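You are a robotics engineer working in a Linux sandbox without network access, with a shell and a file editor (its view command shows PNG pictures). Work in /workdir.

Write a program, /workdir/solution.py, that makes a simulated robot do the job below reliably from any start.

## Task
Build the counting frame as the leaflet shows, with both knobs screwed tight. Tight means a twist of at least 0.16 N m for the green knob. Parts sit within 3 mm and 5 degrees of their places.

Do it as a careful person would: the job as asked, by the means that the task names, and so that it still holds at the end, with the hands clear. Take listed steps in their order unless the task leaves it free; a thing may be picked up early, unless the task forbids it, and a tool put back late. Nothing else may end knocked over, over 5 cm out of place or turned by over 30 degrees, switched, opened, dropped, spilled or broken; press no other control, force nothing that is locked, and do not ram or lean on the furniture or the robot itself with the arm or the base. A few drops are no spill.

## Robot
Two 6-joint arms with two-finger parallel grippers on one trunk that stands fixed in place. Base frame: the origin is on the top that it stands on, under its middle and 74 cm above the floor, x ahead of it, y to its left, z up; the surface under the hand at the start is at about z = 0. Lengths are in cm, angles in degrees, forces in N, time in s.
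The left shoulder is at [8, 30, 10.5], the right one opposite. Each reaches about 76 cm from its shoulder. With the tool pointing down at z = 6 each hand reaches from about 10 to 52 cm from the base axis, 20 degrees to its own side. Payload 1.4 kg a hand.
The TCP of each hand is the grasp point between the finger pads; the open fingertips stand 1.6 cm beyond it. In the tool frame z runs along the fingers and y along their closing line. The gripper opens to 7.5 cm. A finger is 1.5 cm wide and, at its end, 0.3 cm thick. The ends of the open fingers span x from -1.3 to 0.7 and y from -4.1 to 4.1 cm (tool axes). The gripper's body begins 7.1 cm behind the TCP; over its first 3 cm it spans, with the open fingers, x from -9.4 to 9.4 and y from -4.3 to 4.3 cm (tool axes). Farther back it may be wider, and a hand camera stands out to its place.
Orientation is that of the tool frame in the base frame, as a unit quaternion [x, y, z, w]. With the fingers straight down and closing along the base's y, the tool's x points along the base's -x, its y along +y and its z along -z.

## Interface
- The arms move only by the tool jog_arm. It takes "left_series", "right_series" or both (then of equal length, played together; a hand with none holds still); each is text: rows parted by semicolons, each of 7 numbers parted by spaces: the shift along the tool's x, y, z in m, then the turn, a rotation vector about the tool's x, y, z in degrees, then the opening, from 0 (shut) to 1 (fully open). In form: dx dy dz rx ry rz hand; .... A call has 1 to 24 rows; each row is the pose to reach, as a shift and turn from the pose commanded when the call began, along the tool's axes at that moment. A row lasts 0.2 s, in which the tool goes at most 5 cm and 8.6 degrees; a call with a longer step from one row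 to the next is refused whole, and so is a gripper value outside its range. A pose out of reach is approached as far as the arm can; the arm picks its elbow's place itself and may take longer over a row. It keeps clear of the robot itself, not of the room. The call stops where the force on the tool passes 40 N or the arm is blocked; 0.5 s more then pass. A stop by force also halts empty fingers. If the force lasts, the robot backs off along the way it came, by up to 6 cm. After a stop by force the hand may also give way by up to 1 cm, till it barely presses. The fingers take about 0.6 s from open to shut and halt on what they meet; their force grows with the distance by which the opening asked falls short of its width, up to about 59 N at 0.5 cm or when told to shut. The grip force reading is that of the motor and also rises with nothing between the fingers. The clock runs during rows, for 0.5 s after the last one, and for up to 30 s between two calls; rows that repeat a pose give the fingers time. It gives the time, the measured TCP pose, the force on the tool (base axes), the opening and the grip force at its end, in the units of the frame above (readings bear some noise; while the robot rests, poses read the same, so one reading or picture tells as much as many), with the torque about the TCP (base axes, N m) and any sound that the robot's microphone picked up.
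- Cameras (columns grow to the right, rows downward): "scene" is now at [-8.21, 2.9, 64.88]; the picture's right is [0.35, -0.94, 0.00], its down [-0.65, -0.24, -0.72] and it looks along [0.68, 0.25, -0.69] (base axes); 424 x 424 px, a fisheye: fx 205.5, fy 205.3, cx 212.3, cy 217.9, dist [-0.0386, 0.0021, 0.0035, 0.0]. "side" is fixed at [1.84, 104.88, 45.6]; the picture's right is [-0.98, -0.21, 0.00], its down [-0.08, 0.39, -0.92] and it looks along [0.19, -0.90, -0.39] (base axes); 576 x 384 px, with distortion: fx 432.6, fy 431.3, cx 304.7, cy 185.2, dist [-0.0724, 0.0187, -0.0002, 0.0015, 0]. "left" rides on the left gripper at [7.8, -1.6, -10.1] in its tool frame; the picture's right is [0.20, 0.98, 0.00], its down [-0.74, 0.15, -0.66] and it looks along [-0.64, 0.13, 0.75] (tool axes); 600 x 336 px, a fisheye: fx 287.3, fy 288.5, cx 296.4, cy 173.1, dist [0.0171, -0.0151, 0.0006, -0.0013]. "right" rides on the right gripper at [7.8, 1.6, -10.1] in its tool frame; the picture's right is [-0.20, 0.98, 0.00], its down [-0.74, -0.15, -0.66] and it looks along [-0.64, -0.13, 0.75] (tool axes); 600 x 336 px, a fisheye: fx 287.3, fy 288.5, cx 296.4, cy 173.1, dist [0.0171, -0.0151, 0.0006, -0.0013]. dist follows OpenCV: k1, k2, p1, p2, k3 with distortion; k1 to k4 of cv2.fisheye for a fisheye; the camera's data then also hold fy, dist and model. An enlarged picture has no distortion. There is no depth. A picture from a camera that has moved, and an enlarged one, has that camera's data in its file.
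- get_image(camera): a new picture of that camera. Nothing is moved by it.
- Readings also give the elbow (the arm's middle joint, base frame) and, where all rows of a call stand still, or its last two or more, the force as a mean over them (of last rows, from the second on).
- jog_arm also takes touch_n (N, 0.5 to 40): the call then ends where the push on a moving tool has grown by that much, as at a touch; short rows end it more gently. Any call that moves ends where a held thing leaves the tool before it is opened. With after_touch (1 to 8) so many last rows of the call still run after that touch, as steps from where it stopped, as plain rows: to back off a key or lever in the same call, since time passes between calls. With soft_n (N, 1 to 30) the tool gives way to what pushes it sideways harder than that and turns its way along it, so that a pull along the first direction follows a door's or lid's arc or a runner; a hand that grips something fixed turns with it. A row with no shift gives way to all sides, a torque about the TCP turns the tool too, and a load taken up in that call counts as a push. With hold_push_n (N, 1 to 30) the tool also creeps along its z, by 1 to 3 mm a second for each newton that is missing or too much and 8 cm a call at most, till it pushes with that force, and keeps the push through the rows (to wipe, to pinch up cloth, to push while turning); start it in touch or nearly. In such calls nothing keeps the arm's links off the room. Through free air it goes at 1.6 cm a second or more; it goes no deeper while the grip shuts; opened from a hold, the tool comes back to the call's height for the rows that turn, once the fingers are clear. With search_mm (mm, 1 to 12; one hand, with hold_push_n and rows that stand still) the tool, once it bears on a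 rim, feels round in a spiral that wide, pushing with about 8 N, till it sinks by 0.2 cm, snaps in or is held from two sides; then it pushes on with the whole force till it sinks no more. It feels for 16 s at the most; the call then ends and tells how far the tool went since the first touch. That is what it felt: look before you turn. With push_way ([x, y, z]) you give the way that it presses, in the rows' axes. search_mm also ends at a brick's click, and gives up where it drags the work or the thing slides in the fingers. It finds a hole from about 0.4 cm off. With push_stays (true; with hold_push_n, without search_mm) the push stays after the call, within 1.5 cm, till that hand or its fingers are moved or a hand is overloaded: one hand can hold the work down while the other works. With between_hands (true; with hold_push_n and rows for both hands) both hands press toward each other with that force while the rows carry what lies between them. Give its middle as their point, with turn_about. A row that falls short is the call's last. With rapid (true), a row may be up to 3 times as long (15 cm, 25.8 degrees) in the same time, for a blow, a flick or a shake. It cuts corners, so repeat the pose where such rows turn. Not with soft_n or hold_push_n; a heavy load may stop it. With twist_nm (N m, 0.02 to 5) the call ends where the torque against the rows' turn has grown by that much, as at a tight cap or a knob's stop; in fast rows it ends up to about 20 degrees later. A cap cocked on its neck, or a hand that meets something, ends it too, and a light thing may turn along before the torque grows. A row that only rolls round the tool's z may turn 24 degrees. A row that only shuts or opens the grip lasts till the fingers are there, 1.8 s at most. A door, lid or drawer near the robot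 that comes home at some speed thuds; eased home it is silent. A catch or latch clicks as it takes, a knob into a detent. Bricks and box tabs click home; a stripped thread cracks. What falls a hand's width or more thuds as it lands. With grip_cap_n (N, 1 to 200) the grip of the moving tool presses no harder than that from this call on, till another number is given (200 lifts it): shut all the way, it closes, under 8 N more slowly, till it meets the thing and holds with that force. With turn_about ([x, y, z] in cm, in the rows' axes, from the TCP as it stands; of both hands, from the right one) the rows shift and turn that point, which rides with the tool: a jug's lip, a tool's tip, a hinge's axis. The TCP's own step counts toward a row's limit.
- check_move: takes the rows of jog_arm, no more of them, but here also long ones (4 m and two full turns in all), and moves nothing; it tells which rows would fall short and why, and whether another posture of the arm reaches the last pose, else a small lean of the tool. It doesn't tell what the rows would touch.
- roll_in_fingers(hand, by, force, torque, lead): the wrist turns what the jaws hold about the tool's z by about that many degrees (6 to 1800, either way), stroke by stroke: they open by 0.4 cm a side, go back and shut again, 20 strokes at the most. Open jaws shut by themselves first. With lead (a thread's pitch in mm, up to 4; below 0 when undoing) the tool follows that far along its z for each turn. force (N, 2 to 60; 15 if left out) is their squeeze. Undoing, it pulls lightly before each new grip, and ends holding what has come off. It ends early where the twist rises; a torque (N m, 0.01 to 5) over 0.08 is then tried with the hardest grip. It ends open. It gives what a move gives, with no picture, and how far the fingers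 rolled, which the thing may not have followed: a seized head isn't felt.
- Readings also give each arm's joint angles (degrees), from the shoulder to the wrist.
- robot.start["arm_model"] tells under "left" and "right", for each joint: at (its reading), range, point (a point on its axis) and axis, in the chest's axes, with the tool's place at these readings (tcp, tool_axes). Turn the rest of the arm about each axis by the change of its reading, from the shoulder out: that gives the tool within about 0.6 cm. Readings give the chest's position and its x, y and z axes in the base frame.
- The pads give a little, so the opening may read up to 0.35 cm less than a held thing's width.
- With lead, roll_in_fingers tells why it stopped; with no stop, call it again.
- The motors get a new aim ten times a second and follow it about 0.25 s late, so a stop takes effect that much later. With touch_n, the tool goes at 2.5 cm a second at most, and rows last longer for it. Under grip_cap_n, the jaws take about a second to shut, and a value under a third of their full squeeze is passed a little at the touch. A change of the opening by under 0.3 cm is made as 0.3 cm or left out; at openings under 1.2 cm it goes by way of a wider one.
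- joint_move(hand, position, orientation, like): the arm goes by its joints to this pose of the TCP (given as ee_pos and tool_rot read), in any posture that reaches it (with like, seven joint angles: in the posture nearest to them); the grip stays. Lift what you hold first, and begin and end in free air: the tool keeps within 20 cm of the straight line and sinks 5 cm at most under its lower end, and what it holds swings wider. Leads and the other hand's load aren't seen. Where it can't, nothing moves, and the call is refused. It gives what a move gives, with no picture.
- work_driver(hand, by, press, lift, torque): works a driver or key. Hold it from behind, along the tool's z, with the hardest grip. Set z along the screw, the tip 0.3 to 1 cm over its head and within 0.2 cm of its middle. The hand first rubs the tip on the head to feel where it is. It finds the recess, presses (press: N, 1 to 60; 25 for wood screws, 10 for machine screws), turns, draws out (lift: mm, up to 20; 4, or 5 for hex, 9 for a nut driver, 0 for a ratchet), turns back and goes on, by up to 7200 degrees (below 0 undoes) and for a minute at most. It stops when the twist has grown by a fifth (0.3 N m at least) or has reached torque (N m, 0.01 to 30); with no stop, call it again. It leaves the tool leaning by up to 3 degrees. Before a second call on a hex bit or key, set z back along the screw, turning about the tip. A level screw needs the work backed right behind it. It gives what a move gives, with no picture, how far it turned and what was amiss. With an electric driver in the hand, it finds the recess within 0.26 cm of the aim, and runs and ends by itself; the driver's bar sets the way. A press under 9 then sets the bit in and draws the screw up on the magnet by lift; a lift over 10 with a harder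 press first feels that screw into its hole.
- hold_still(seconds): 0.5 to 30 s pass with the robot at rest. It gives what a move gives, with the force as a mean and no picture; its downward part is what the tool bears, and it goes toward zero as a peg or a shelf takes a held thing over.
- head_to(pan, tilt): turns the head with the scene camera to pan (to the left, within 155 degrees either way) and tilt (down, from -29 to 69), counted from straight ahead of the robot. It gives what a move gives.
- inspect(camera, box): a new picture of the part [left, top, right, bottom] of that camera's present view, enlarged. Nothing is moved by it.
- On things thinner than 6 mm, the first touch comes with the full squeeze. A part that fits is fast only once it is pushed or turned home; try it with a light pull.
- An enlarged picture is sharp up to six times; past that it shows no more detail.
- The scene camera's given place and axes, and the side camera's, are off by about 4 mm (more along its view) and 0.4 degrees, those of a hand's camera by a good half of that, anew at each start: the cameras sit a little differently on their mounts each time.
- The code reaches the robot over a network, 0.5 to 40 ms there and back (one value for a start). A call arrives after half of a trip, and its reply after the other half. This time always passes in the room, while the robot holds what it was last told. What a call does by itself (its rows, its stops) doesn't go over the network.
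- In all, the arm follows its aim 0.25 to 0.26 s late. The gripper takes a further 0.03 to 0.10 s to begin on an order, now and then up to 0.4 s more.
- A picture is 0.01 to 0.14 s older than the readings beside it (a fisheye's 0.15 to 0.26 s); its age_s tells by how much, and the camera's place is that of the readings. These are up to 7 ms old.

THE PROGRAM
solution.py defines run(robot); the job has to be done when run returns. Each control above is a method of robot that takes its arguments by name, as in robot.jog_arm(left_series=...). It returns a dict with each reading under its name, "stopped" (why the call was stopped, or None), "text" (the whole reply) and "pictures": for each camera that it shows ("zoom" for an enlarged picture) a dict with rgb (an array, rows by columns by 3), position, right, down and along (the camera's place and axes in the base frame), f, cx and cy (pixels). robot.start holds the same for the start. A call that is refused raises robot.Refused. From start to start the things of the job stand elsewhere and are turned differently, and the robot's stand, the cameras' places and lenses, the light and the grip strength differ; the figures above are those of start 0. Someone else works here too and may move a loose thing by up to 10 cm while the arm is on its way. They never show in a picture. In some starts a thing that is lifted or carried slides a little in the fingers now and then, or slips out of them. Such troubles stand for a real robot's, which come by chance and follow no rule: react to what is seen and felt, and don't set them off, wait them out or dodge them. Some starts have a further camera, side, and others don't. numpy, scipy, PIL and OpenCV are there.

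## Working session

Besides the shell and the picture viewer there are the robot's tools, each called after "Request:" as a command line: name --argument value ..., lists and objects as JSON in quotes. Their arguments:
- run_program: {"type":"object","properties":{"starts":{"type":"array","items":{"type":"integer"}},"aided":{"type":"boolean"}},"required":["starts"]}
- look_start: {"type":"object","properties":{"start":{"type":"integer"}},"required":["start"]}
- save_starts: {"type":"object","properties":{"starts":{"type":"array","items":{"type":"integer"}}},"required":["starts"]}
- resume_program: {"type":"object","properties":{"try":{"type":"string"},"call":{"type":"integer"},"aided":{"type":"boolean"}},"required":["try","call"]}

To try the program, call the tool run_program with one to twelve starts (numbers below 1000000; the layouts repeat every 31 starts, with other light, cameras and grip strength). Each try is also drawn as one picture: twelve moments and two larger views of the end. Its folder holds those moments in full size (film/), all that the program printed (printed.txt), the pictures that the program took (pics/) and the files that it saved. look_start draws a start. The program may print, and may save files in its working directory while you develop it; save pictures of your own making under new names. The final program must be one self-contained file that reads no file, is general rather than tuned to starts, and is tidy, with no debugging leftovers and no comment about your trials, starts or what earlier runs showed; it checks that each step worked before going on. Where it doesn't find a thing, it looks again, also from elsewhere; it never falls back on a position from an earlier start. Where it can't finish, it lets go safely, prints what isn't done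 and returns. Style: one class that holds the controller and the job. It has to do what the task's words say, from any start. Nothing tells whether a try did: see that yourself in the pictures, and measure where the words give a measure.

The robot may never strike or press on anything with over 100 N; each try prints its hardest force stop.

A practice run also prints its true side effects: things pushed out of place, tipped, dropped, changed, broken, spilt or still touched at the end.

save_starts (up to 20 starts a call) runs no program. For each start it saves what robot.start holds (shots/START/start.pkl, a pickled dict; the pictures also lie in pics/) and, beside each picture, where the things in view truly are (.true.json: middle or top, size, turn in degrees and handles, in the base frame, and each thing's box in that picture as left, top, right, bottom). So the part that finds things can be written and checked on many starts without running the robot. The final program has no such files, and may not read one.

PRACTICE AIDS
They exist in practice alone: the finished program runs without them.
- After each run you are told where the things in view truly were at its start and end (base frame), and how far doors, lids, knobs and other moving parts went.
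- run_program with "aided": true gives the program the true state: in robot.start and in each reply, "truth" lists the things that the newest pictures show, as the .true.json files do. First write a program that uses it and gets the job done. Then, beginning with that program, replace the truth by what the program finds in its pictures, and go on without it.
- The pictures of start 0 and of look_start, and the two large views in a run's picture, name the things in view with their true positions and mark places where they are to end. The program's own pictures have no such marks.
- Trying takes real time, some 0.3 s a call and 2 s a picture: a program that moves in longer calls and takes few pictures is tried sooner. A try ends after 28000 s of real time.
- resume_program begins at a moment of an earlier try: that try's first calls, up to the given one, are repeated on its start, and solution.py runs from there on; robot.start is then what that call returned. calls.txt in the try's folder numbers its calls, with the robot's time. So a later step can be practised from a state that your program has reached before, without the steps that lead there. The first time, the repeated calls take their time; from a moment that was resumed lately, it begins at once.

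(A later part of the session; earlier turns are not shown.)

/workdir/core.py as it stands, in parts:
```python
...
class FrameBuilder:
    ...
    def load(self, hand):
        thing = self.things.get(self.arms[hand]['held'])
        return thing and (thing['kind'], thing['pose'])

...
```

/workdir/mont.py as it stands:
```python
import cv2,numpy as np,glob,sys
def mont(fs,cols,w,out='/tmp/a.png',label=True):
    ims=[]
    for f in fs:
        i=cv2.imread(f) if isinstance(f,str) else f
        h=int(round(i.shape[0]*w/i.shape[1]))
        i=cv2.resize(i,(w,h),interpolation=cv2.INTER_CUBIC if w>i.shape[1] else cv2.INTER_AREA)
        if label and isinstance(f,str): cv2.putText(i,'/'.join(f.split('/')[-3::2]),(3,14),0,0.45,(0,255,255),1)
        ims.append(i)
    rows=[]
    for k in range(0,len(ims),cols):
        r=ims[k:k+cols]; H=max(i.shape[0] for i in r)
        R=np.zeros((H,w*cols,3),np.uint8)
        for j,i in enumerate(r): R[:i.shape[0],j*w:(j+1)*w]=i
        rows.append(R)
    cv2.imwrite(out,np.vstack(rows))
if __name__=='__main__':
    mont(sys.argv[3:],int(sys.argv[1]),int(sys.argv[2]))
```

```bash
cd /workdir && for s in 32 74 57 44; do echo "### $s"; grep "^== shift\|APPROACH.*\(rail\|base\)\|Setback\|     base: true\|== start_knob\|== tighten\|APPROACH.*knob" runs/042_start$s/log.txt | cut -c1-120 ; done; cat > t69.py <<'EOF'
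from harness import *
for run,a,b,h in (('042_start74',836,846,'right'),('042_start57',762,772,'right')):
    L=pickle.load(open(f'runs/{run}/log.pkl','rb')); print(run)
    for n,name,k,r in L:
        if a<=n<=b and name=='jog_arm':
            h='left' if 'left_series' in k else 'right'; t=[t for t in r.get('truth') or [] if 'base' in t['name']]
            print(n,h,len(k[h+'_series'].split(';')),r[h+'_ee_pos'],r[h+'_gripper_width'],[(x['centre'],x['yaw'],x['tilt']) for x in t])
EOF
python3 t69.py
```

```text
### 32
     base: true [17.5, 23.6, 9.3] yaw -86.0 tilt 0 | est-true [-0.19 -0.   -0.  ] lean 0.0
== shift_base() real 107: call 51 t=126.9
APPROACH right base [17.88 13.23 13.2 ] tilt 26
     base: true [17.7, 14.0, 9.3] yaw -85.0 tilt 0 | est-true [-0.23 -0.11 -0.  ] lean 0.0
APPROACH right rail [28.37 23.15  1.89] tilt 35
== start_knob('knob', -9.8, 19.3) real 1128: call 567 t=957.7
Setback: no hand can bring the knob 2 to its place.
     base: true [17.7, 14.0, 9.3] yaw -85.0 tilt 0 | est-true [-0.03  0.03 -0.  ] lean 0.0
== shift_base() real 1152: call 579 t=974.0
APPROACH right rail [18.17  8.3  17.6 ] tilt 43
     base: true [17.3, 11.3, 9.3] yaw -84.0 tilt 0 | est-true [-0.08 -0.01 -0.  ] lean 0.0
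== start_knob('knob', -9.8, 19.3) real 1200: call 604 t=1027.3
APPROACH right knob 2 [ 51.34 -11.36   1.89] tilt 43
== start_knob('knob', 9.8, 19.3) real 1324: call 666 t=1136.6
APPROACH left knob 1 [36.03 10.27  2.09] tilt 27
== tighten(-9.8,) real 1401: call 705 t=1217.5
APPROACH right knob 2 [16.02 20.26 20.01] tilt 43
== shift_base() real 2001: call 958 t=1660.6
APPROACH left rail [17.11  7.07 17.8 ] tilt 27
     base: true [18.8, 14.3, 9.3] yaw -84.0 tilt 0 | est-true [-0.01 -0.01 -0.  ] lean 0.0
== tighten(9.8,) real 2042: call 979 t=1691.9
APPROACH left knob 1 [19.48  5.18 20.04] tilt 35
     base: true [20.0, 13.9, 9.3] yaw -91.0 tilt 0 | est-true [-0.03 -0.02 -0.  ] lean 0.0
== shift_base() real 2471: call 1123 t=1987.5
### 74
     base: true [20.5, 13.1, 9.3] yaw -43.0 tilt 0 | est-true [-0.27  0.53 -0.  ] lean 0.0
== shift_base() real 89: call 37 t=80.2
APPROACH left rail [40.07 15.75  1.99] tilt 27
== start_knob('knob', -9.8, 19.3) real 1060: call 561 t=847.9
APPROACH right knob 2 [17.71 -3.06  1.89] tilt 43
== start_knob('knob', 9.8, 19.3) real 1146: call 597 t=918.0
APPROACH left knob 1 [ 16.98 -12.52   2.09] tilt 27
== tighten(-9.8,) real 1214: call 638 t=1002.1
APPROACH right knob 2 [13.07 19.18 19.98] tilt 43
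== shift_base() real 1739: call 827 t=1366.5
APPROACH left rail [19.45 13.5  17.78] tilt 27
     base: true [20.3, 13.0, 9.3] yaw -46.0 tilt 0 | est-true [-0.11  0.14 -0.  ] lean 0.0
== tighten(9.8,) real 1773: call 849 t=1397.7
APPROACH left knob 1 [26.53  6.68 20.03] tilt 35
     base: true [22.1, 13.5, 9.3] yaw -57.0 tilt 0 | est-true [-0.13  0.13 -0.  ] lean 0.0
== shift_base() real 2205: call 994 t=1690.5
### 57
     base: true [23.8, 10.8, 9.3] yaw 133.0 tilt 0 | est-true [ 0.02  0.1  -0.  ] lean 0.0
== shift_base() real 72: call 37 t=79.3
APPROACH left rail [42.28 15.49  2.06] tilt 20
== start_knob('knob', -9.8, 19.3) real 1032: call 545 t=835.6
APPROACH left knob 1 [  9.77 -14.89   1.99] tilt 35
== start_knob('knob', 9.8, 19.3) real 1115: call 585 t=908.4
APPROACH right knob 2 [ 35.17 -23.75   1.89] tilt 43
== tighten(-9.8,) real 1195: call 625 t=986.9
APPROACH left knob 1 [29.95  4.18 20.07] tilt 35
== shift_base() real 1601: call 757 t=1281.3
APPROACH left rail [24.59 11.79 17.79] tilt 27
     base: true [25.2, 11.5, 9.3] yaw 127.0 tilt 0 | est-true [ 0.04  0.09 -0.  ] lean 0.0
== tighten(9.8,) real 1636: call 778 t=1309.6
APPROACH right knob 2 [19.16 18.64 19.98] tilt 43
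     base: true [25.1, 11.5, 9.3] yaw 127.0 tilt 0 | est-true [ 0.02  0.11 -0.  ] lean 0.0
== shift_base() real 2279: call 994 t=1709.5
### 44
     base: true [15.1, -8.0, 9.3] yaw -146.0 tilt 0 | est-true [-0.13 -0.25 -0.  ] lean 0.0
== shift_base() real 77: call 35 t=79.9
Setback: the rod 3 is not where it was.
     base: true [15.1, -8.0, 9.3] yaw -146.0 tilt 0 | est-true [0.13 0.13 0.  ] lean 0.0
== shift_base() real 324: call 145 t=220.9
APPROACH right rail [ 39.58 -12.87   1.99] tilt 27
== start_knob('knob', -9.8, 19.3) real 988: call 534 t=796.8
APPROACH right knob 2 [ 42.93 -36.52   2.16] tilt 20
== start_knob('knob', 9.8, 19.3) real 1059: call 578 t=865.2
APPROACH right knob 1 [ 13.82 -37.73   2.28] tilt 35
APPROACH right knob 1 [11.59  2.7   2.16] tilt 20
== tighten(-9.8,) real 1153: call 633 t=957.1
APPROACH right knob 2 [23.22 -3.35 20.18] tilt 27
== shift_base() real 1539: call 758 t=1219.8
APPROACH right rail [19.01 -5.41 17.8 ] tilt 27
Setback: the right hand cannot reach [ 14.9 -12.2  20.8].
     base: true [14.8, -13.5, 9.3] yaw -177.0 tilt 0 | est-true [ 0.06  0.12 -0.  ] lean 0.0
== shift_base() real 1586: call 783 t=1260.6
== tighten(9.8,) real 1587: call 783 t=1260.6
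APPROACH right knob 1 [  5.2  -14.64  20.09] tilt 35
     base: true [14.7, -13.6, 9.3] yaw -175.0 tilt 0 | est-true [ 0.12  0.19 -0.  ] lean 0.0
== shift_base() real 2120: call 967 t=1595.0
042_start74
836 left 9 [21.72, 12.37, 18.57] 3.16 [([20.9, 12.3, 10.3], -45.0, 5)]
837 left 1 [24.57, 9.19, 18.53] 5.23 [([20.3, 13.0, 9.3], -46.0, 0)]
838 left 5 [23.58, 10.35, 21.18] 5.23 [([20.3, 13.0, 9.3], -46.0, 0)]
839 left 24 [14.88, 61.06, 23.22] 5.23 [([20.3, 13.0, 9.3], -46.0, 0)]
840 left 17 [-21.04, 53.21, 23.62] 5.23 [([20.3, 13.0, 9.3], -46.0, 0)]
042_start57
763 left 5 [24.59, 11.29, 18.38] 5.22 [([24.9, 11.2, 9.3], 128.0, 0)]
764 left 1 [24.57, 11.27, 18.34] 3.12 [([24.9, 11.2, 9.3], 128.0, 0)]
765 left 9 [27.23, 11.98, 18.99] 3.12 [([26.3, 11.6, 10.1], 126.0, 6)]
766 left 1 [29.94, 10.75, 18.71] 5.22 [([26.2, 12.2, 9.7], 127.0, 8)]
767 left 5 [29.09, 11.66, 21.38] 5.22 [([25.2, 11.5, 9.3], 127.0, 0)]
768 left 24 [11.43, 64.0, 23.46] 5.22 [([25.2, 11.5, 9.3], 127.0, 0)]
769 left 16 [-22.43, 53.81, 24.04] 5.22 [([25.2, 11.5, 9.3], 127.0, 0)]
```

```bash
cd /workdir && ls runs/042_start84/ov_011[0-9]* runs/042_start84/ov_013[0-9]* runs/042_start84/ov_014[0-9]* | tr '\n' ' '; sed -n '/is not seen in the right/,/done/p' runs/042_start84/log.txt | grep -v "^     \|see " | cut -c1-230; python3 mont.py 3 500 runs/042_start84/ov_0114_*.jpg
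```

```text
runs/042_start84/ov_0114_right.jpg runs/042_start84/ov_0114_right1.jpg runs/042_start84/ov_0114_scene2.jpg runs/042_start84/ov_0133_right.jpg runs/042_start84/ov_0134_right1.jpg runs/042_start84/ov_0134_scene.jpg runs/042_start84/ov_0140_right.jpg runs/042_start84/ov_0140_right1.jpg runs/042_start84/ov_0140_scene2.jpg runs/042_start84/ov_0146_right.jpg runs/042_start84/ov_0146_right1.jpg runs/042_start84/ov_0146_scene2.jpg Setback: the rod 1 is not seen in the right hand.
  [115] glide [-0.01  0.1   0.28] rot [ 0.6 -0.4  0. ] F [-0.2, 1.2, 0.8]
  [118] travel right  [-65.  -0.  61.  85.  91.   2.] 8.5
SURVEY wanting []
== fit_rod('rod', 0.0, 0.7) real 325: call 129 t=223.0
  [132] travel right [-0.07  0.41  0.32] rot [ 0.9 -0.4  0.7] [60. 43. 37. 75. 84. -8.] 8.9
  [133] confirm right ('rod 1', 'base') 0.53/51 0.63/230 | 0.52/51 0.63/230 | 0.53/51 0.63/230 [0.04 0.16 0.22] [-0.   -0.05 -0.  ] 
  [134] confirm scene ('rod 1', 'base') 0.38/43 0.71/262 + 0.52/52 0.63/230 | 0.38/43 0.71/262 + 0.47/52 0.63/230 | 0.39/43 0.71/262 + 0.47/53 0.63/230 | 0.38/43 0.71/262 + 0.52/52 0.63/230 | 0.38/43 0.71/262 + 0.52/52 0.63/230 [-
  [137] settle x2 0.08 -> 0.03
  [140] confirm right ['rod 1'] 0.46/52 + 0.58/177 + 0.09/42 [-0.19  0.15 -0.09] 
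  [140] confirm right ['rod 1'] 0.46/52 + 0.58/177 + 0.09/42 | 0.46/53 + 0.59/180 + 0.27/42 | 0.48/53 + 0.59/180 + 0.26/42 [-0.19  0.15 -0.09] 
  [143] settle x2 0.06 -> 0.03
  [146] confirm right ['rod 1'] 0.47/51 + 0.53/178 + 0.15/42 [-0.    0.01 -0.02] 
  [146] confirm right ['rod 1'] 0.47/51 + 0.53/178 + 0.16/42 | 0.48/53 + 0.55/181 + 0.26/42 | 0.47/54 + 0.55/180 + 0.24/42 [-0.    0.01 -0.02] 
  [146] poised rod 1: true [30.2, 13.3, 11.6] yaw -92.0 tilt 1 | est-true [-0.06 -0.02 -0.04] lean 0.9 | base  est-true [-0.04 -0.06 -0.  ] lean 0.0
  [147] nod short 0.54 F [-2.1, -3.3, 0.7] rod 1: true [30.2, 13.4, 10.6] yaw -92.0 tilt 0 | est-true [-0.   -0.02 -0.07] lean 0.4
  [148] glide [-0.02 -0.    0.39] rot [ 0.6 -0.3 -0.2] F [5.3, 8.5, 4.2]
  [151] confirm right ['rod 1'] 0.44/41 + 0.49/130 + 0.19/29 [-0.03  0.03 -0.03] 
  [153] glide [-0.03  0.02  0.4 ] rot [ 0.3 -0.1  0. ] F [-1.1, -0.8, -3.6]
  [154] shows right rod 1 [ 0.51 75.  ]
  done rod 1: true [30.2, 13.4, 8.7] yaw -92.0 tilt 0 | est-true [ 0.05 -0.01  0.01] lean 0.6
```

View /tmp/a.png

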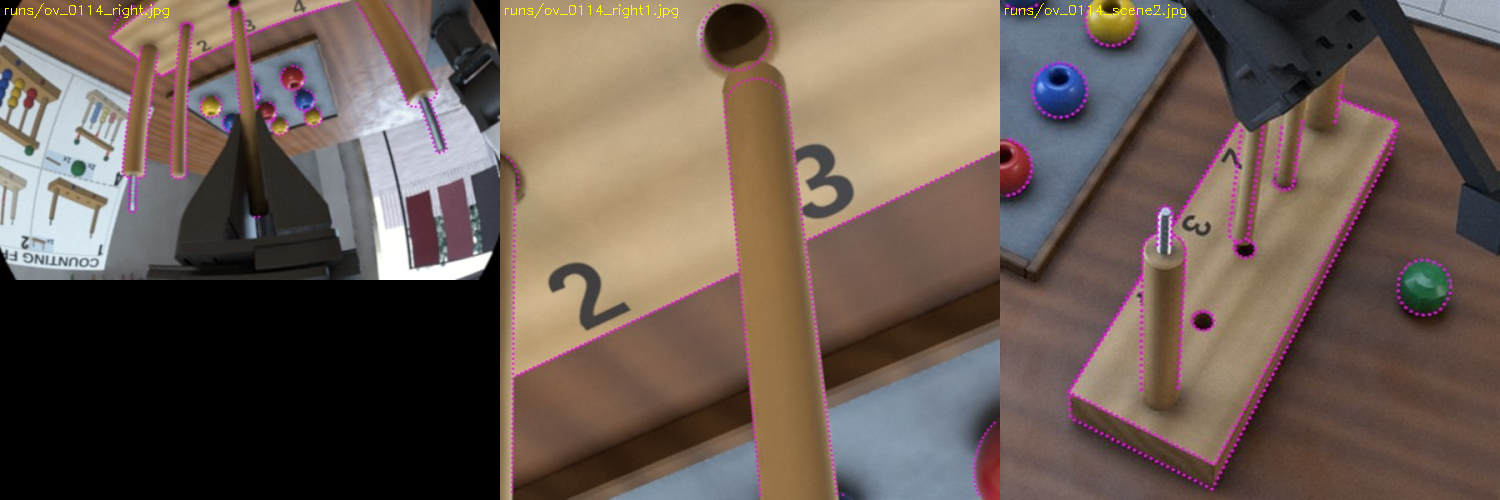

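```bash
cd /workdir && wc -l src/*.py && cat solution.py && cat final.sh build.sh && cat src/a_head.py
```

```text
   255 src/a_head.py
   231 src/b_state.py
   156 src/c_motion.py
   350 src/d_vision.py
   141 src/e_plan.py
   304 src/f_handle.py
   218 src/g_survey.py
   303 src/h_job.py
  1958 total
import sys; sys.path.insert(0,'/workdir')
from harness import *
class F(T):
    forced=None; did=False
    def toil(s):
        if s.forced is not None and np.linalg.norm(s.where('base')[:2,3]-s.forced)<4.5: return 15
        return super().toil()
    def force(s):
        s.did=True; s.park('left'); s.park('right'); s.forced=s.where('base')[:2,3].copy(); print('NOTE forced shift',s.truth_of('base'))
        try: s.shift_base()
        finally: s.forced=None
        print('NOTE after',s.truth_of('base'))
    def pick(s): return int(s.robot.start['truth'][0]['centre'][0]*10)%3 if s.robot.start.get('truth') else 2
    def start_knob(s,*a):
        if s.pick()==0 and not s.did: s.force()
        super().start_knob(*a)
    def tighten(s,*a):
        if s.pick()==1 and not s.did and s.tight: s.force()
        super().tighten(*a)
def run(robot): go(robot,dump=False,cls=F)
#!/bin/sh
cd /workdir; ./build.sh; cp core.py solution.py
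printf '\n\ndef run(robot):\n    FrameBuilder(robot).build()\n' >> solution.py
python3 -c "import solution"; wc -l solution.py
#!/bin/bash
cd /workdir; cat src/[a-y]_*.py > core.py; python3 -c "import core"
"""Builds the counting frame: three rods, nine beads, the top rail and two knobs.

One Kalman filter holds the poses of all parts together with the errors of the
arms and cameras. It is fed with the parts' outlines as the cameras see them,
and every grip and fit is steered by it.

Lengths are in cm, angles in degrees, and poses are 4 x 4 matrices.
"""
from itertools import permutations, product

import cv2
import numpy as np
from scipy.sparse.csgraph import shortest_path
from scipy.spatial import ConvexHull
from scipy.spatial.transform import Rotation

HANDS = ('left', 'right')
JOINTS = [0, 1, 3, 4, 5, 6]             # the entries of a joint reading that move
UP = np.array([0.0, 0.0, 1.0])
FULL_OPENING = 7.5
SHOULDER = np.eye(6)[1]                 # the joint that lifts and lowers the whole arm
JOINT_MARGIN = np.array([4, 4, 4, 3.5, 8, 4])
SEAT = np.array([-0.25, 0.0, 0.9])      # where on the pads a part is held, in the tool's frame
PLAY = np.array([0.2, 0.15, 0.12, 0.15, 0.2, 0.25])     # by which a joint may differ from its reading from move to move
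STIFFNESS = np.array([80, 80, 80, 10, 10, 10])          # of the joints, in N m to the radian
DELAY = np.array([0, 0, 0, 0.42, 0.42, 0.42])           # the rows by which the wrist's joints follow later than the others
FREE = np.inf
PARKED = np.array([-140.0, 15, 62, 80, 90, 0])          # swung back, out of the head's view of the table
WAITING = np.array([-65.0, 0, 62, 84, 90, 0])           # swung aside with a part, but still over the table
LOOKOUTS = np.array([[-70, -25, 35, 45, 60, -105], [70, 35, 95, 76, 120, 105]])       # the range of postures to look from
SLIDE = np.array([0.4, 0.03, 0.4, 0.5, 4, 0.5])     # by which a part may slide and turn between the pads
NUDGE = np.array([1.2, 1.2, 0, 0, 0, 4])            # by which a thing may have been pushed and still be followed
CREEP = [0.1, 0.1, 0, 0, 0, 0.4]        # by which the base moves as it is worked on
LIFT = 3.2                              # by which a part is lifted clear of where it stood
BODY_BALLS = 19                         # of the balls that cover a hand, the first so many cover all but its fingers
CHART_STEP = 0.25                       # cm to a pixel on a plan of the table
MAST = np.array([(-0.6 - 0.13 * z, 0, z, 3.4) for z in range(11, 50, 3)])      # as balls

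# The parts. The base's x runs from the "2" hole to the "4" hole, with the digits on its -y side.
PLATE_TOP = 2.8
HOLE_FLOOR = 0.7
POST_X = 9.8
POST_TOP = 15.8
STUD_TOP = 18.6
ROD_LENGTH = 16.0
HOLDER_PITCH = 4.5
HOLDER_FLOOR = 0.5
HOLDER_TOP = 2.5
TRAY_FLOOR = 0.5
BEAD_HEIGHT = 2.6
BEAD_RADIUS = 1.6
THREADED = 1.7                          # how far a bead is led down its rod
RAIL_HEIGHT = 1.7
KNOB_HEIGHT = 2.4
THREAD_PITCH = 0.1
THREAD_ANGLE = 2160                     # through which a knob turns from its first thread to its seat
TIGHT = 0.26                            # N m over the idle reading: the task's 0.16, with a margin
KNOB_SEATED = POST_TOP + RAIL_HEIGHT + KNOB_HEIGHT / 2
KNOB_STARTED = KNOB_SEATED + THREAD_PITCH * THREAD_ANGLE / 360
ROWS = (('red', 2, -5.0), ('yellow', 3, 0.0), ('blue', 4, 5.0))     # colour, beads, x of the hole
COLOURS = ('red', 'yellow', 'blue')
LACQUERS = COLOURS + ('green',)
PLACES = ([('rod', x, HOLE_FLOOR) for _, _, x in ROWS]               # kind, x and z, in the leaflet's order
          + [(colour, x, PLATE_TOP + (i + 0.5) * BEAD_HEIGHT) for colour, count, x in ROWS for i in range(count)]
          + [('rail', 0.0, POST_TOP)] + [('knob', x, KNOB_STARTED) for x in (-POST_X, POST_X)])


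def unit(v):
    v = np.asarray(v, float)
    return v / (np.linalg.norm(v, axis=-1, keepdims=True) + 1e-12)


def turn(vector):
    """The rotation matrix of a rotation vector."""
    return Rotation.from_rotvec(vector, degrees=True).as_matrix()


def turn_vector(matrix):
    return Rotation.from_matrix(matrix).as_rotvec(degrees=True)


def pose(position=(0, 0, 0), rotation=np.eye(3)):
    position, rotation = np.asarray(position, float), np.asarray(rotation, float)
    result = np.zeros(np.broadcast_shapes(position.shape[:-1], rotation.shape[:-2]) + (4, 4))
    result[..., :3, :3], result[..., :3, 3], result[..., 3, 3] = rotation, position, 1
    return result


def upright(position, yaw=0.0):
    return pose(position, turn(np.multiply.outer(yaw, UP)))


def inverse(frame):
    return np.linalg.inv(frame)


def carry(frame, points):
    """Points of a frame (or of each of several frames), given in its parent's."""
    points = np.asarray(points, float)
    origin = frame[..., :3, 3] if points.ndim == 1 else frame[..., None, :3, 3]
    return points @ np.swapaxes(frame[..., :3, :3], -1, -2) + origin


def heading(vector):
    return np.degrees(np.arctan2(vector[..., 1], vector[..., 0]))


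def lean(frame):
    """The angle between a frame's z and the vertical."""
    return np.degrees(np.arccos(np.clip(frame[2, 2], -1, 1)))


def twists(frame):
    """The twists, as columns, of unit shifts along and unit turns about a frame's axes."""
    axes = frame[:3, :3]
    rate = np.radians(axes)
    return np.block([[axes, np.cross(frame[:3, 3], rate.T).T], [np.zeros((3, 3)), rate]])


def tool_rotation(azimuth, tilt):
    """Fingers down, then tilted outward toward the azimuth; they close on a level line."""
    azimuth, tilt = np.broadcast_arrays(azimuth, tilt)
    angles = np.stack([azimuth, -tilt], -1)
    return Rotation.from_euler('ZY', angles, degrees=True).as_matrix() @ np.diag([-1.0, 1.0, -1.0])


def solid(points, paint=None):
    """A convex solid. One with a paint is tracked by its outline; a flat one is a face of another, or a hole's mouth."""
    points = np.array(points, float)
    planes = np.unique(ConvexHull(points).equations.round(4), axis=0)
    low, high = points.min(0), points.max(0)
    return dict(points=points, planes=planes, paint=paint, middle=(low + high) / 2, half=(high - low) / 2,
                flat=high[2] - low[2] < 0.05)


def block(half_x, half_y, foot, top, paint=None):
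    return solid([(x, y, z) for x in (-half_x, half_x) for y in (-half_y, half_y) for z in (foot, top)], paint)


def lathe(profile, paint=None, x=0.0, sides=24):
    """A turned solid from its (radius, z) profile."""
    angles = np.linspace(0, 2 * np.pi, sides, endpoint=False)
    scale = 1 + (np.pi / sides) ** 2 / 3
    return solid([(x + scale * r * np.cos(a), scale * r * np.sin(a), z) for r, z in profile for a in angles], paint)


def finger(side):
    """A finger as two convex pieces, with its pad in the plane y = 0."""
    cuts = ((1.6, -0.65, 0.45, 0.0, 0.28), (-1.3, -2.9, 0.7, 0.04, 0.65),
            (-4.3, -5.2, 0.93, 0.1, 1.9), (-7.0, -7.3, 1.1, 0.15, 2.4))     # z, x range, y range
    rings = [[(x, side * y, z) for x in (x0, x1) for y in (y0, y1)] for z, x0, x1, y0, y1 in cuts]
    return [solid(rings[0] + rings[1], 'dark'), solid(rings[1] + rings[2] + rings[3])]


def bead(paint):
    angles = np.linspace(-1, 1, 13) * np.arcsin(BEAD_HEIGHT / 2 / BEAD_RADIUS)
    return [lathe(BEAD_RADIUS * np.column_stack([np.cos(angles), np.sin(angles)]), paint)]


SHAPES = {
    'base': [block(11.8, 4.0, foot, PLATE_TOP, 'wood') for foot in (0, PLATE_TOP - 0.02)]
    + [lathe([(0.9, PLATE_TOP), (0.9, POST_TOP - 0.12), (0.78, POST_TOP)], 'wood', x) for x in (-POST_X, POST_X)]
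    + [lathe([(0.29, POST_TOP), (0.29, STUD_TOP - 0.08), (0.22, STUD_TOP)], 'steel', x) for x in (-POST_X, POST_X)]
    + [lathe([(0.55, PLATE_TOP - 0.12), (0.55, PLATE_TOP - 0.1)], 'hole', x) for _, _, x in ROWS],
    'rod': [lathe([(0.35, 0), (0.5, 0.15), (0.5, ROD_LENGTH - 0.15), (0.35, ROD_LENGTH)], 'wood')],
    'standing rod': [lathe([(0.5, HOLDER_TOP - HOLDER_FLOOR + 0.1), (0.5, ROD_LENGTH - 0.15), (0.35, ROD_LENGTH)], 'wood')],
    'rail': [block(11.8, 1.6, foot, RAIL_HEIGHT, 'wood') for foot in (0, RAIL_HEIGHT - 0.02)]
    + [lathe([(0.36, RAIL_HEIGHT - 0.12), (0.36, RAIL_HEIGHT - 0.1)], 'hole', x) for x in (-POST_X, POST_X)],
    'knob': [lathe([(0.88, -1.2), (1.25, -0.72), (1.37, 0.2), (1.23, 0.78), (0.77, 1.16), (0.3, 1.22)], 'green')],
    'red': bead('red'), 'yellow': bead('yellow'), 'blue': bead('blue'),
    'holder': [block(7.0, 3.3, 0, HOLDER_TOP)],
    'tray': [block(11.25, 11.25, 0, TRAY_FLOOR)],
    'leaflet': [block(1.0, 22.0, 0, 31)],
    'finger+': finger(1), 'finger-': finger(-1),
    'palm': [solid([(x, y, z) for x in (-9, 0) for y in (-4.5, 4.5) for z in (-10, -6.9)])],
    'footing': [block(4.9, 4.9, 0, 9.2)]        # the room that the mast's foot and the arms' feet claim
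    + [solid([(x, side * y, z) for x in (1.5, 10.4) for y in (18, 42) for z in (0, 6.7)]) for side in (-1, 1)],
    'mount': [],
}


def lattice(xs, ys, zs):
    return np.array([(x, y, z) for x in xs for y in ys for z in zs], float)


def circle(radius, z, count):
    angles = np.linspace(0, 2 * np.pi, count, endpoint=False)
    return np.column_stack([radius * np.cos(angles), radius * np.sin(angles), np.full(count, z)])


def pattern(paint, rest, yaws, least, spread, inside, *outside):
    """What a thing looks like at rest on the table: points that show its paint, and points round it that do not.

    A find counts from the least fit on, and has the given spread.
    """
    outside = np.vstack(outside)
    weights = np.append(np.full(len(inside), 1 / len(inside)), np.full(len(outside), -1 / len(outside)))
    return dict(paint=paint, rest=rest, yaws=yaws, least=least, spread=spread,
                points=np.vstack([inside, outside]), weights=weights)


def ball_pattern(paint, radius, height):
    return pattern(paint, pose(height * UP), [0], 0.5, [1, 1, 0, 0, 0, 0],
                   np.vstack([circle(0.75 * radius, height, 12), circle(0.45 * radius, height, 6)]),
                   circle(1.7 * radius, height, 12))


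def base_pattern(*fitted):
    return pattern('wood', pose(), range(0, 180, 4), 0.3, [1, 1, 0, 0, 0, 3],
                   np.vstack([lattice(LENGTHWISE, [-3.5, 0, 3.5], [1.4]), lattice([-POST_X, POST_X], [0], [8, 11, 14]), *fitted]),
                   lattice(LENGTHWISE, [-5.8, 5.8], [1.4]), lattice([-13.6, 13.6], [-3, -1, 1, 3], [1.4]))


LEAFLET_REST = pose(rotation=turn([0, 30, 0]))
LENGTHWISE = np.linspace(-11, 11, 9)
PATTERNS = {
    'leaflet': pattern('white', LEAFLET_REST, range(-60, 61, 4), 0.6, [0] * 6,
                       carry(LEAFLET_REST, np.vstack([lattice([0], np.linspace(-20, 20, 9), [0.7, 2]), lattice([0], [-20.5, 20.5], [4, 7, 10, 13])])),
                       lattice([-1.5], np.linspace(-20, 20, 9), [0]), carry(LEAFLET_REST, lattice([0], [-23, 23], [1, 4, 7, 10]))),
    'base': base_pattern(), 'frame': base_pattern(lattice(LENGTHWISE, [-1, 0, 1], [POST_TOP + RAIL_HEIGHT])),
    'rail': pattern('wood', pose(), range(0, 180, 3), 0.7, [1, 1, 0, 0, 0, 3], lattice(LENGTHWISE, [-1.2, 1.2], [0.85]),
                    lattice(LENGTHWISE, [-2.9, 2.9], [0.85]), lattice([-13.1, 13.1], [-1, 0, 1], [0.85])),
    'rod': pattern('wood', pose(HOLDER_FLOOR * UP), range(0, 360, 30), 0.75, [1, 1, 0, 2, 2, 0],
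                   np.linspace([0, -0.2, 3.2], [0, 0.2, 15.8], 12),
                   lattice([0], [-1.4, 1.4], [4, 7, 10, 13, 16]), lattice([0], [0], [0, 0.8, 17.7, 18.5])),
    'knob': ball_pattern('green', 1.3, KNOB_HEIGHT / 2),
    **{colour: ball_pattern(colour, BEAD_RADIUS, TRAY_FLOOR + BEAD_HEIGHT / 2) for colour in COLOURS},
}
STOCK = {'leaflet': 1, 'base': 1, 'rail': 1, 'rod': 3, **{colour: count for colour, count, _ in ROWS}, 'knob': 2}


def grips(*holds):
    """Tool poses in a part's frame, each from the x and z of the spot held and the tool's tilt."""
    xs, zs, tilts = np.array(holds, float).T
    return pose(np.column_stack([xs, 0 * xs, zs]), tool_rotation(0, tilts)) @ pose(-SEAT)


# How each kind of part is handled: its width in the fingers, the opening to come with, its play on the base,
# the turns about its z that leave it the same, and the grips to choose from.
BALL_TILTS = (-35, -27, -15, 0, 8, 14, 20, 27, 35, 43)
HANDLING = {
    'base': dict(width=1.7, opening=4.0, spins=[0], grips=np.vstack([
        upright([x, 0, 0], azimuth) @ grips((0, 12.5, 14), (0, 12.5, 26))
        for x in (-POST_X, POST_X) for azimuth in range(0, 360, 20)])),
    'rod': dict(width=0.9, opening=3.0, play=[0.03, 0.03, 0.03, 0.7, 0.7, 0], spins=range(0, 360, 15), grips=grips(
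        (0, 14, 14), (0, 12.5, 8), (0, 12.5, 14), (0, 12.5, 20), (0, 11, 26), (0, 14, 26), (0, 12.5, 35))),
    'rail': dict(width=3.1, opening=5.2, play=[0.03, 0.03, 0.05, 0, 0, 0.2], spins=[0, 180],
                 grips=grips(*[(x, 1.3, tilt) for x in (0, -5, 5) for tilt in (14, 20, 27, 35, 43)])),
    'knob': dict(width=2.65, opening=4.6, play=[0.02, 0.02, 0.1, 0, 0, 0], spins=range(0, 360, 6),
                 grips=grips(*[(0, 0.2, tilt) for tilt in BALL_TILTS])),
    **{colour: dict(width=3.05, opening=4.8, play=[0.1, 0.1, 0.05, 0, 0, 0], spins=range(0, 360, 15),
                    grips=grips(*[(0, 0, tilt) for tilt in BALL_TILTS])) for colour in COLOURS},
}
```

```bash
cd /workdir && cat src/h_job.py
```

```text
    # ---- The steps -----------------------------------------------------------------------

    def on_base(self, x, z):
        return self.where('base') @ pose([x, 0, z])

    def seat(self, hand, x, z):
        """Lets go of the held part, which is now on the base. Returns its name."""
        name = self.arms[hand]['held']
        self.release(hand)
        self.put_on_base(name, self.things[name]['kind'], x, z)
        self.loosen('base', CREEP)
        return name

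    def leave(self, hand, name):
        """Backs off from a part and makes sure that it is in its place."""
        self.back_off(hand)
        if not self.shows(self.picture(hand), name) and not self.shows(self.head_view(self.corners('base')), name):
            raise RuntimeError(f'the {name} is not seen in its place')

    def share_rods(self, holes):
        """The least cost of taking the loose rods to some holes, and the rod that then goes to the first."""
        takes = {rod: self.options('rod', self.where(rod), rod)[1] for rod in self.loose('rod')}
        puts = [self.options('rod', self.on_base(x, HOLE_FLOOR))[1] for x in holes]
        return min((np.mean([min(self.cheapest('rod', takes[rod] + put)[1], 99) for rod, put in zip(order, puts)]), order[0])
                   for order in permutations(takes))

    def empty_holes(self):
        return [x for kind, x, _ in self.vacant() if kind == 'rod']

    def fit_rod(self, _, x, z):
        rods = self.loose('rod')
        if rods and not self.carrying():
            rods = [self.share_rods(self.empty_holes())[1]]
        hand = self.fetch(rods, self.options('rod', self.on_base(x, z))[1])
        self.slide_in(hand, lambda: self.on_base(x, PLATE_TOP), PLATE_TOP - z, [[0, 0, 0]])
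        self.leave(hand, self.seat(hand, x, z))

    def thread_bead(self, colour, x, z):
        rod = self.fitted('rod', x=x)[0]

        def on_top():
            return pose(carry(self.where(rod), [0, 0, ROD_LENGTH + BEAD_HEIGHT / 2]))

        hand = self.fetch(self.loose(colour), self.options(colour, pose(-THREADED * UP) @ on_top())[1])
        self.slide_in(hand, on_top, THREADED, [[0, 0, -BEAD_HEIGHT / 2]])
        self.loosen(rod, HANDLING['rod']['play'])
        self.leave(hand, self.seat(hand, x, z))

    def fit_rail(self, _, x, z):
        hand = self.fetch(self.loose('rail'), self.options('rail', self.on_base(x, z))[1])
        self.slide_in(hand, lambda: self.on_base(x, STUD_TOP), STUD_TOP - z, [[-POST_X, 0, 0], [POST_X, 0, 0]])
        self.leave(hand, self.seat(hand, x, z))

    def swing(self, hand, point, grip, azimuths, **options):
        """Turns the hand about the vertical through a point."""
        self.follow(hand, self.solve(hand, upright(point, azimuths) @ grip)[0], **options)

    def start_knob(self, _, x, z):
        hand = self.fetch(self.loose('knob'), self.arc_costs(self.on_base(x, KNOB_SEATED)[:3, 3]))
        name = self.arms[hand]['held']
        grip = inverse(self.things[name]['pose'])
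        grip = upright([0, 0, 0], 90 - heading(grip[:3, 1])) @ grip
        azimuths = self.arc(hand, self.on_base(x, z)[:3, 3], grip)

        def touching():
            return self.on_base(x, STUD_TOP + KNOB_HEIGHT / 2)

        def screw_on(angle, lever):
            self.nod(hand, angle + 0.4 / lever)
            point = touching()[:3, 3]
            self.swing(hand, point - 0.5 * UP, grip, azimuths[3:], push=3)
            self.watch(hand, name, 'base')
            if self.where(name)[2, 3] < point[2] - 0.28:
                return True
            self.swing(hand, point + 0.5 * UP, grip, np.append(azimuths[-1], azimuths[::-1]))      # and farther back
            return False

        plan = upright(touching()[:3, 3], azimuths[2]) @ grip if len(azimuths) > 8 else None
        self.enter(hand, touching, plan, [[0, 0, -KNOB_HEIGHT / 2]], screw_on)
        point = self.where(name)[:3, 3]
        self.swing(hand, point, grip, azimuths[-1:])
        self.seat(hand, x, point[2])
        self.turned[x] = azimuths[2] - azimuths[-1]
        self.swing(hand, point, grip, azimuths[:len(azimuths) // 2:-1])
        self.leave(hand, name)

    def wind(self, hand, x, grip, azimuths, home, idle):
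        """Turns the gripped knob through one stroke, or till it is tight. Returns the azimuth at which it has ended.

        The hand bears down, so that the table holds the base, and toward the knob's home, so that it does not creep off.
        Near the seat it goes in steps and reads the twist after each, against the readings in idle, to which it adds.
        """
        name = self.fitted('knob', x=x)[0]
        point, azimuth = self.where(name)[:3, 3], azimuths[0]
        pivot = point + np.clip(home - point, -0.7, 0.7) * [1, 1, 0]
        while x not in self.tight and azimuth > azimuths[-1] + 5:
            free = THREAD_ANGLE - 70 - self.turned[x]
            angle = min(azimuth - azimuths[-1], 9 if idle[-1] > np.median(idle) + 0.08 else max(free, 18))
            part = azimuth - np.linspace(0, angle, int(angle / 6.5) + 2)[1:]
            try:
                self.swing(hand, pivot, grip, part, **(dict(push=6, twist_nm=0.4) if angle > 25 else dict(push=10)))
            except RuntimeError:
                self.turned[x] = max(self.turned[x], THREAD_ANGLE - 70)     # it may have met its seat
                raise
            azimuth, self.turned[x] = part[-1], self.turned[x] + angle
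            idle.append(self.reading[hand + '_torque'][2])
            if idle[-1] > np.median(idle) + TIGHT and idle[-2] > np.median(idle) + TIGHT / 2:
                self.tight.add(x)
        self.swing(hand, point, grip, [azimuth])
        self.set_opening(hand, HANDLING['knob']['opening'])
        sunk = THREAD_PITCH * (azimuths[0] - azimuth) / 360
        self.things[name]['pose'] = pose([x, 0, max(self.things[name]['pose'][2, 3] - sunk, KNOB_SEATED)])
        self.loosen(name, [0, 0, 0.02, 0, 0, 0])
        return azimuth

    def tighten(self, x):
        name = self.fitted('knob', x=x)[0]

        def centre():
            return self.where(name)[:3, 3]

        def swing_to(goal):
            self.swing(hand, centre(), grip, np.linspace(azimuth, goal, int(abs(goal - azimuth) / 7.5) + 2)[1:], ease=True)
            self.watch(hand, 'base')

        (side, choice), cost = self.cheapest('knob', 5 * self.arc_costs(centre(), name))
        if not np.isfinite(cost):
            raise RuntimeError(f'no hand can turn the {name}')
        hand, grip = HANDS[side], HANDLING['knob']['grips'][choice]
        azimuths = self.arc(hand, centre(), grip, name)
        azimuth, idle = np.median(azimuths), [0.12] * 3
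        self.approach(hand, name, upright(centre(), azimuth) @ grip)
        home = centre()
        while x not in self.tight and self.turned[x] < 1.6 * THREAD_ANGLE:
            azimuths = self.arc(hand, centre(), grip, name)
            if len(azimuths) < 7:
                raise RuntimeError(f'the {hand} hand has no room to turn the {name}')
            swing_to(azimuths[0])
            self.true_up(hand, upright(centre(), azimuths[0]) @ grip, 0.3)
            self.shut(hand, name)
            azimuth = self.wind(hand, x, grip, azimuths, home, idle)
            self.setbacks = 0
        swing_to(np.median(azimuths))
        self.back_off(hand)
        if x not in self.tight:
            raise RuntimeError(f'the {name} does not get tight')

    # ---- The job -------------------------------------------------------------------------

    def steps_left(self):
        """What is still to be done, in order: a description, a method and its arguments for each step."""
        methods = dict(rod=self.fit_rod, rail=self.fit_rail, knob=self.start_knob)
        return ([(f'a {kind} bead' if kind in COLOURS else f'a {kind}', methods.get(kind, self.thread_bead), kind, x, z)
                 for kind, x, z in self.vacant()]
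                + [('tightening a knob', self.tighten, x) for x in self.turned if x not in self.tight])

    def toil(self):
        """The cost of the hardest fitting still to come, with the base where it stands."""
        def costs():
            for x in set(self.turned) - self.tight:
                yield self.cheapest('knob', self.arc_costs(self.on_base(x, KNOB_SEATED)[:3, 3], *self.fitted('knob', x=x)))[1]
            if not self.fitted('rail'):
                yield self.cheapest('rail', self.options('rail', self.on_base(0, POST_TOP))[1])[1]
            for colour, count, x in ROWS:
                if len(self.fitted(colour)) < count:
                    yield self.cheapest(colour, self.options(colour, self.on_base(x, HOLE_FLOOR + ROD_LENGTH - 0.4))[1])[1]
            if self.empty_holes() and self.loose('rod'):
                yield self.share_rods(self.empty_holes())[0]

        worst = 0
        for cost in costs():
            worst = max(worst, cost)
            if worst > 20:
                break
        return worst

    def shift_base(self):
        """Slides the base by its rail or a post to a nearby place at which the arms can do the work, if they cannot here."""
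        here, start = self.toil(), self.where('base')
        if here < 4:
            return
        moves = lattice(range(-12, 13, 2), range(-12, 13, 2), range(-45, 46, 15))
        parts, handle = np.linspace(0, 1, 9)[:, None], 'rail' if self.fitted('rail') else 'base'
        spins, opening = upright([0, 0, 0], np.array(HANDLING[handle]['spins'], float)), HANDLING[handle]['opening']
        grips = (inverse(start) @ self.where(handle) @ spins[:, None] @ HANDLING[handle]['grips']).reshape(-1, 4, 4)
        best, tried = (here, None), 0
        for dx, dy, yaw in moves[np.argsort(np.linalg.norm(moves * [1, 1, 0.2], axis=1))]:
            frames = pose(start[:3, 3] + parts * [dx, dy, 0], turn(parts * yaw * UP) @ start[:3, :3])
            gaps = self.room('base', frames)
            if gaps[-1] < 1.5 or gaps.min() < min(gaps[0], 1.2) - 0.2:
                continue
            self.things['base']['pose'] = frames[-1]
            toil = self.toil()
            self.things['base']['pose'] = start
            if toil < best[0]:
                rows = np.concatenate([frames[::2] @ grips[:, None], start @ grips[:, None] @ pose([0, 0, -4.5])], 1)
                costs = np.array([self.rate(hand, rows, opening, ('base', handle)) for hand in HANDS])
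                if np.isfinite(costs.min()):
                    best = (toil, (frames, *np.unravel_index(costs.argmin(), costs.shape)))
            tried += 1
            if best[0] < 2.3 + tried / 100 or tried > 200:
                break
        if best[1] is None:
            return
        frames, side, choice = best[1]
        hand = HANDS[side]
        self.approach(hand, handle, start @ grips[choice])
        self.shut(hand, handle)
        tools = frames @ inverse(start) @ self.where(hand)
        self.follow(hand, self.subdivide(hand, list(self.solve(hand, tools, self.true_angles(hand))[0]), 0.8))
        self.put('base', 'base', frames[-1] @ inverse(start) @ self.where('base'), [0.5, 0.5, 0, 0, 0, 3])
        self.set_opening(hand, opening)
        self.back_off(hand)
        self.survey()

    def rise(self, hand):
        """Lifts a hand straight up from among the things, leaning it outward as far as the wrist needs."""
        frame = self.where(hand)
        outward = np.cross(unit((frame[:3, 3] - self.arms[hand]['points'][0]) * [1, 1, 0]), UP)
        for height, tilt in ((18, 10), (24, 24)):
            self.glide(hand, pose([*frame[:2, 3], height], turn(tilt * outward) @ frame[:3, :3]), 1.5)

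    def withdraw(self, hand):
        """Gets a hand clear of what it was working on. It keeps a part that it carries, unless that is on the base."""
        arm = self.arms[hand]
        if np.abs(self.true_angles(hand) - PARKED).max() < 10:
            return
        if arm['engaged']:
            self.release(hand)
        if not arm['held'] and arm['opening'] < 1:
            self.set_opening(hand, min(self.width(hand) + 2, FULL_OPENING))
        for goal in (pose(LIFT * UP) @ self.where(hand), self.where(hand) @ pose([0, 0, -3]))[::1 if arm['held'] else -1]:
            if self.solve(hand, goal, self.true_angles(hand))[1][0] > -2:
                self.glide(hand, goal)
                return

    def take_stock(self):
        """Draws the hands back and looks at everything anew. After a second setback, a held part is put back first."""
        for hand, arm in self.arms.items():
            self.withdraw(hand)
            if self.setbacks > 1 and arm['held'] and self.load(hand)[0] != 'rod':
                self.put_back(hand)
        self.survey()
        if not self.carrying():
            self.shift_base()

    def attempt(self, action, *arguments):
        """Does something and tells whether it has worked."""
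        try:
            action(*arguments)
            return True
        except (RuntimeError, np.linalg.LinAlgError, self.robot.Refused) as trouble:
            print(f'Setback: {trouble}.')
            return False

    def work(self):
        """Takes the steps in turn. It takes stock at first, after each setback and at the end."""
        surveyed = False
        for _ in range(60):
            if self.setbacks > 5:
                return
            if not surveyed:
                worked = surveyed = self.attempt(self.take_stock)
                if worked and not self.steps_left():
                    return
            else:
                worked = self.attempt(*self.steps_left()[0][1:])
                surveyed = worked and bool(self.steps_left())
                if worked:
                    self.setbacks = 0
            self.setbacks += not worked

    def calibrate(self, hand):
        """Parks a hand, and learns how its camera sits from the fingers' outlines before the backgrounds on the way."""
        fingers, views = [hand + ' finger+', hand + ' finger-'], [self.picture(hand)]
        for move in (self.rise, self.park):
            self.attempt(move, hand)
            views.append(self.picture(hand))
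        before, best = self.snapshot(), (-1, None)
        for order in permutations(views):
            self.restore(before)
            score = sum(self.belief(*found) for view in order for found in self.track(view, fingers).values())
            if score > best[0]:
                best = (score, self.snapshot())
        self.restore(best[1])

    def build(self):
        try:
            for hand in HANDS:
                self.calibrate(hand)
            self.work()
        finally:
            self.finish()

    def finish(self):
        """Lets go of what is still held, takes the hands away and tells how the job stands."""
        for hand, arm in self.arms.items():
            self.attempt(self.withdraw, hand)
            if arm['held']:
                self.attempt(self.put_back, hand)
            self.attempt(self.park, hand)
        left = [description for description, *_ in self.steps_left()]
        print('Not done: ' + ', '.join(left) + '.' if left else 'The counting frame is built.')
```

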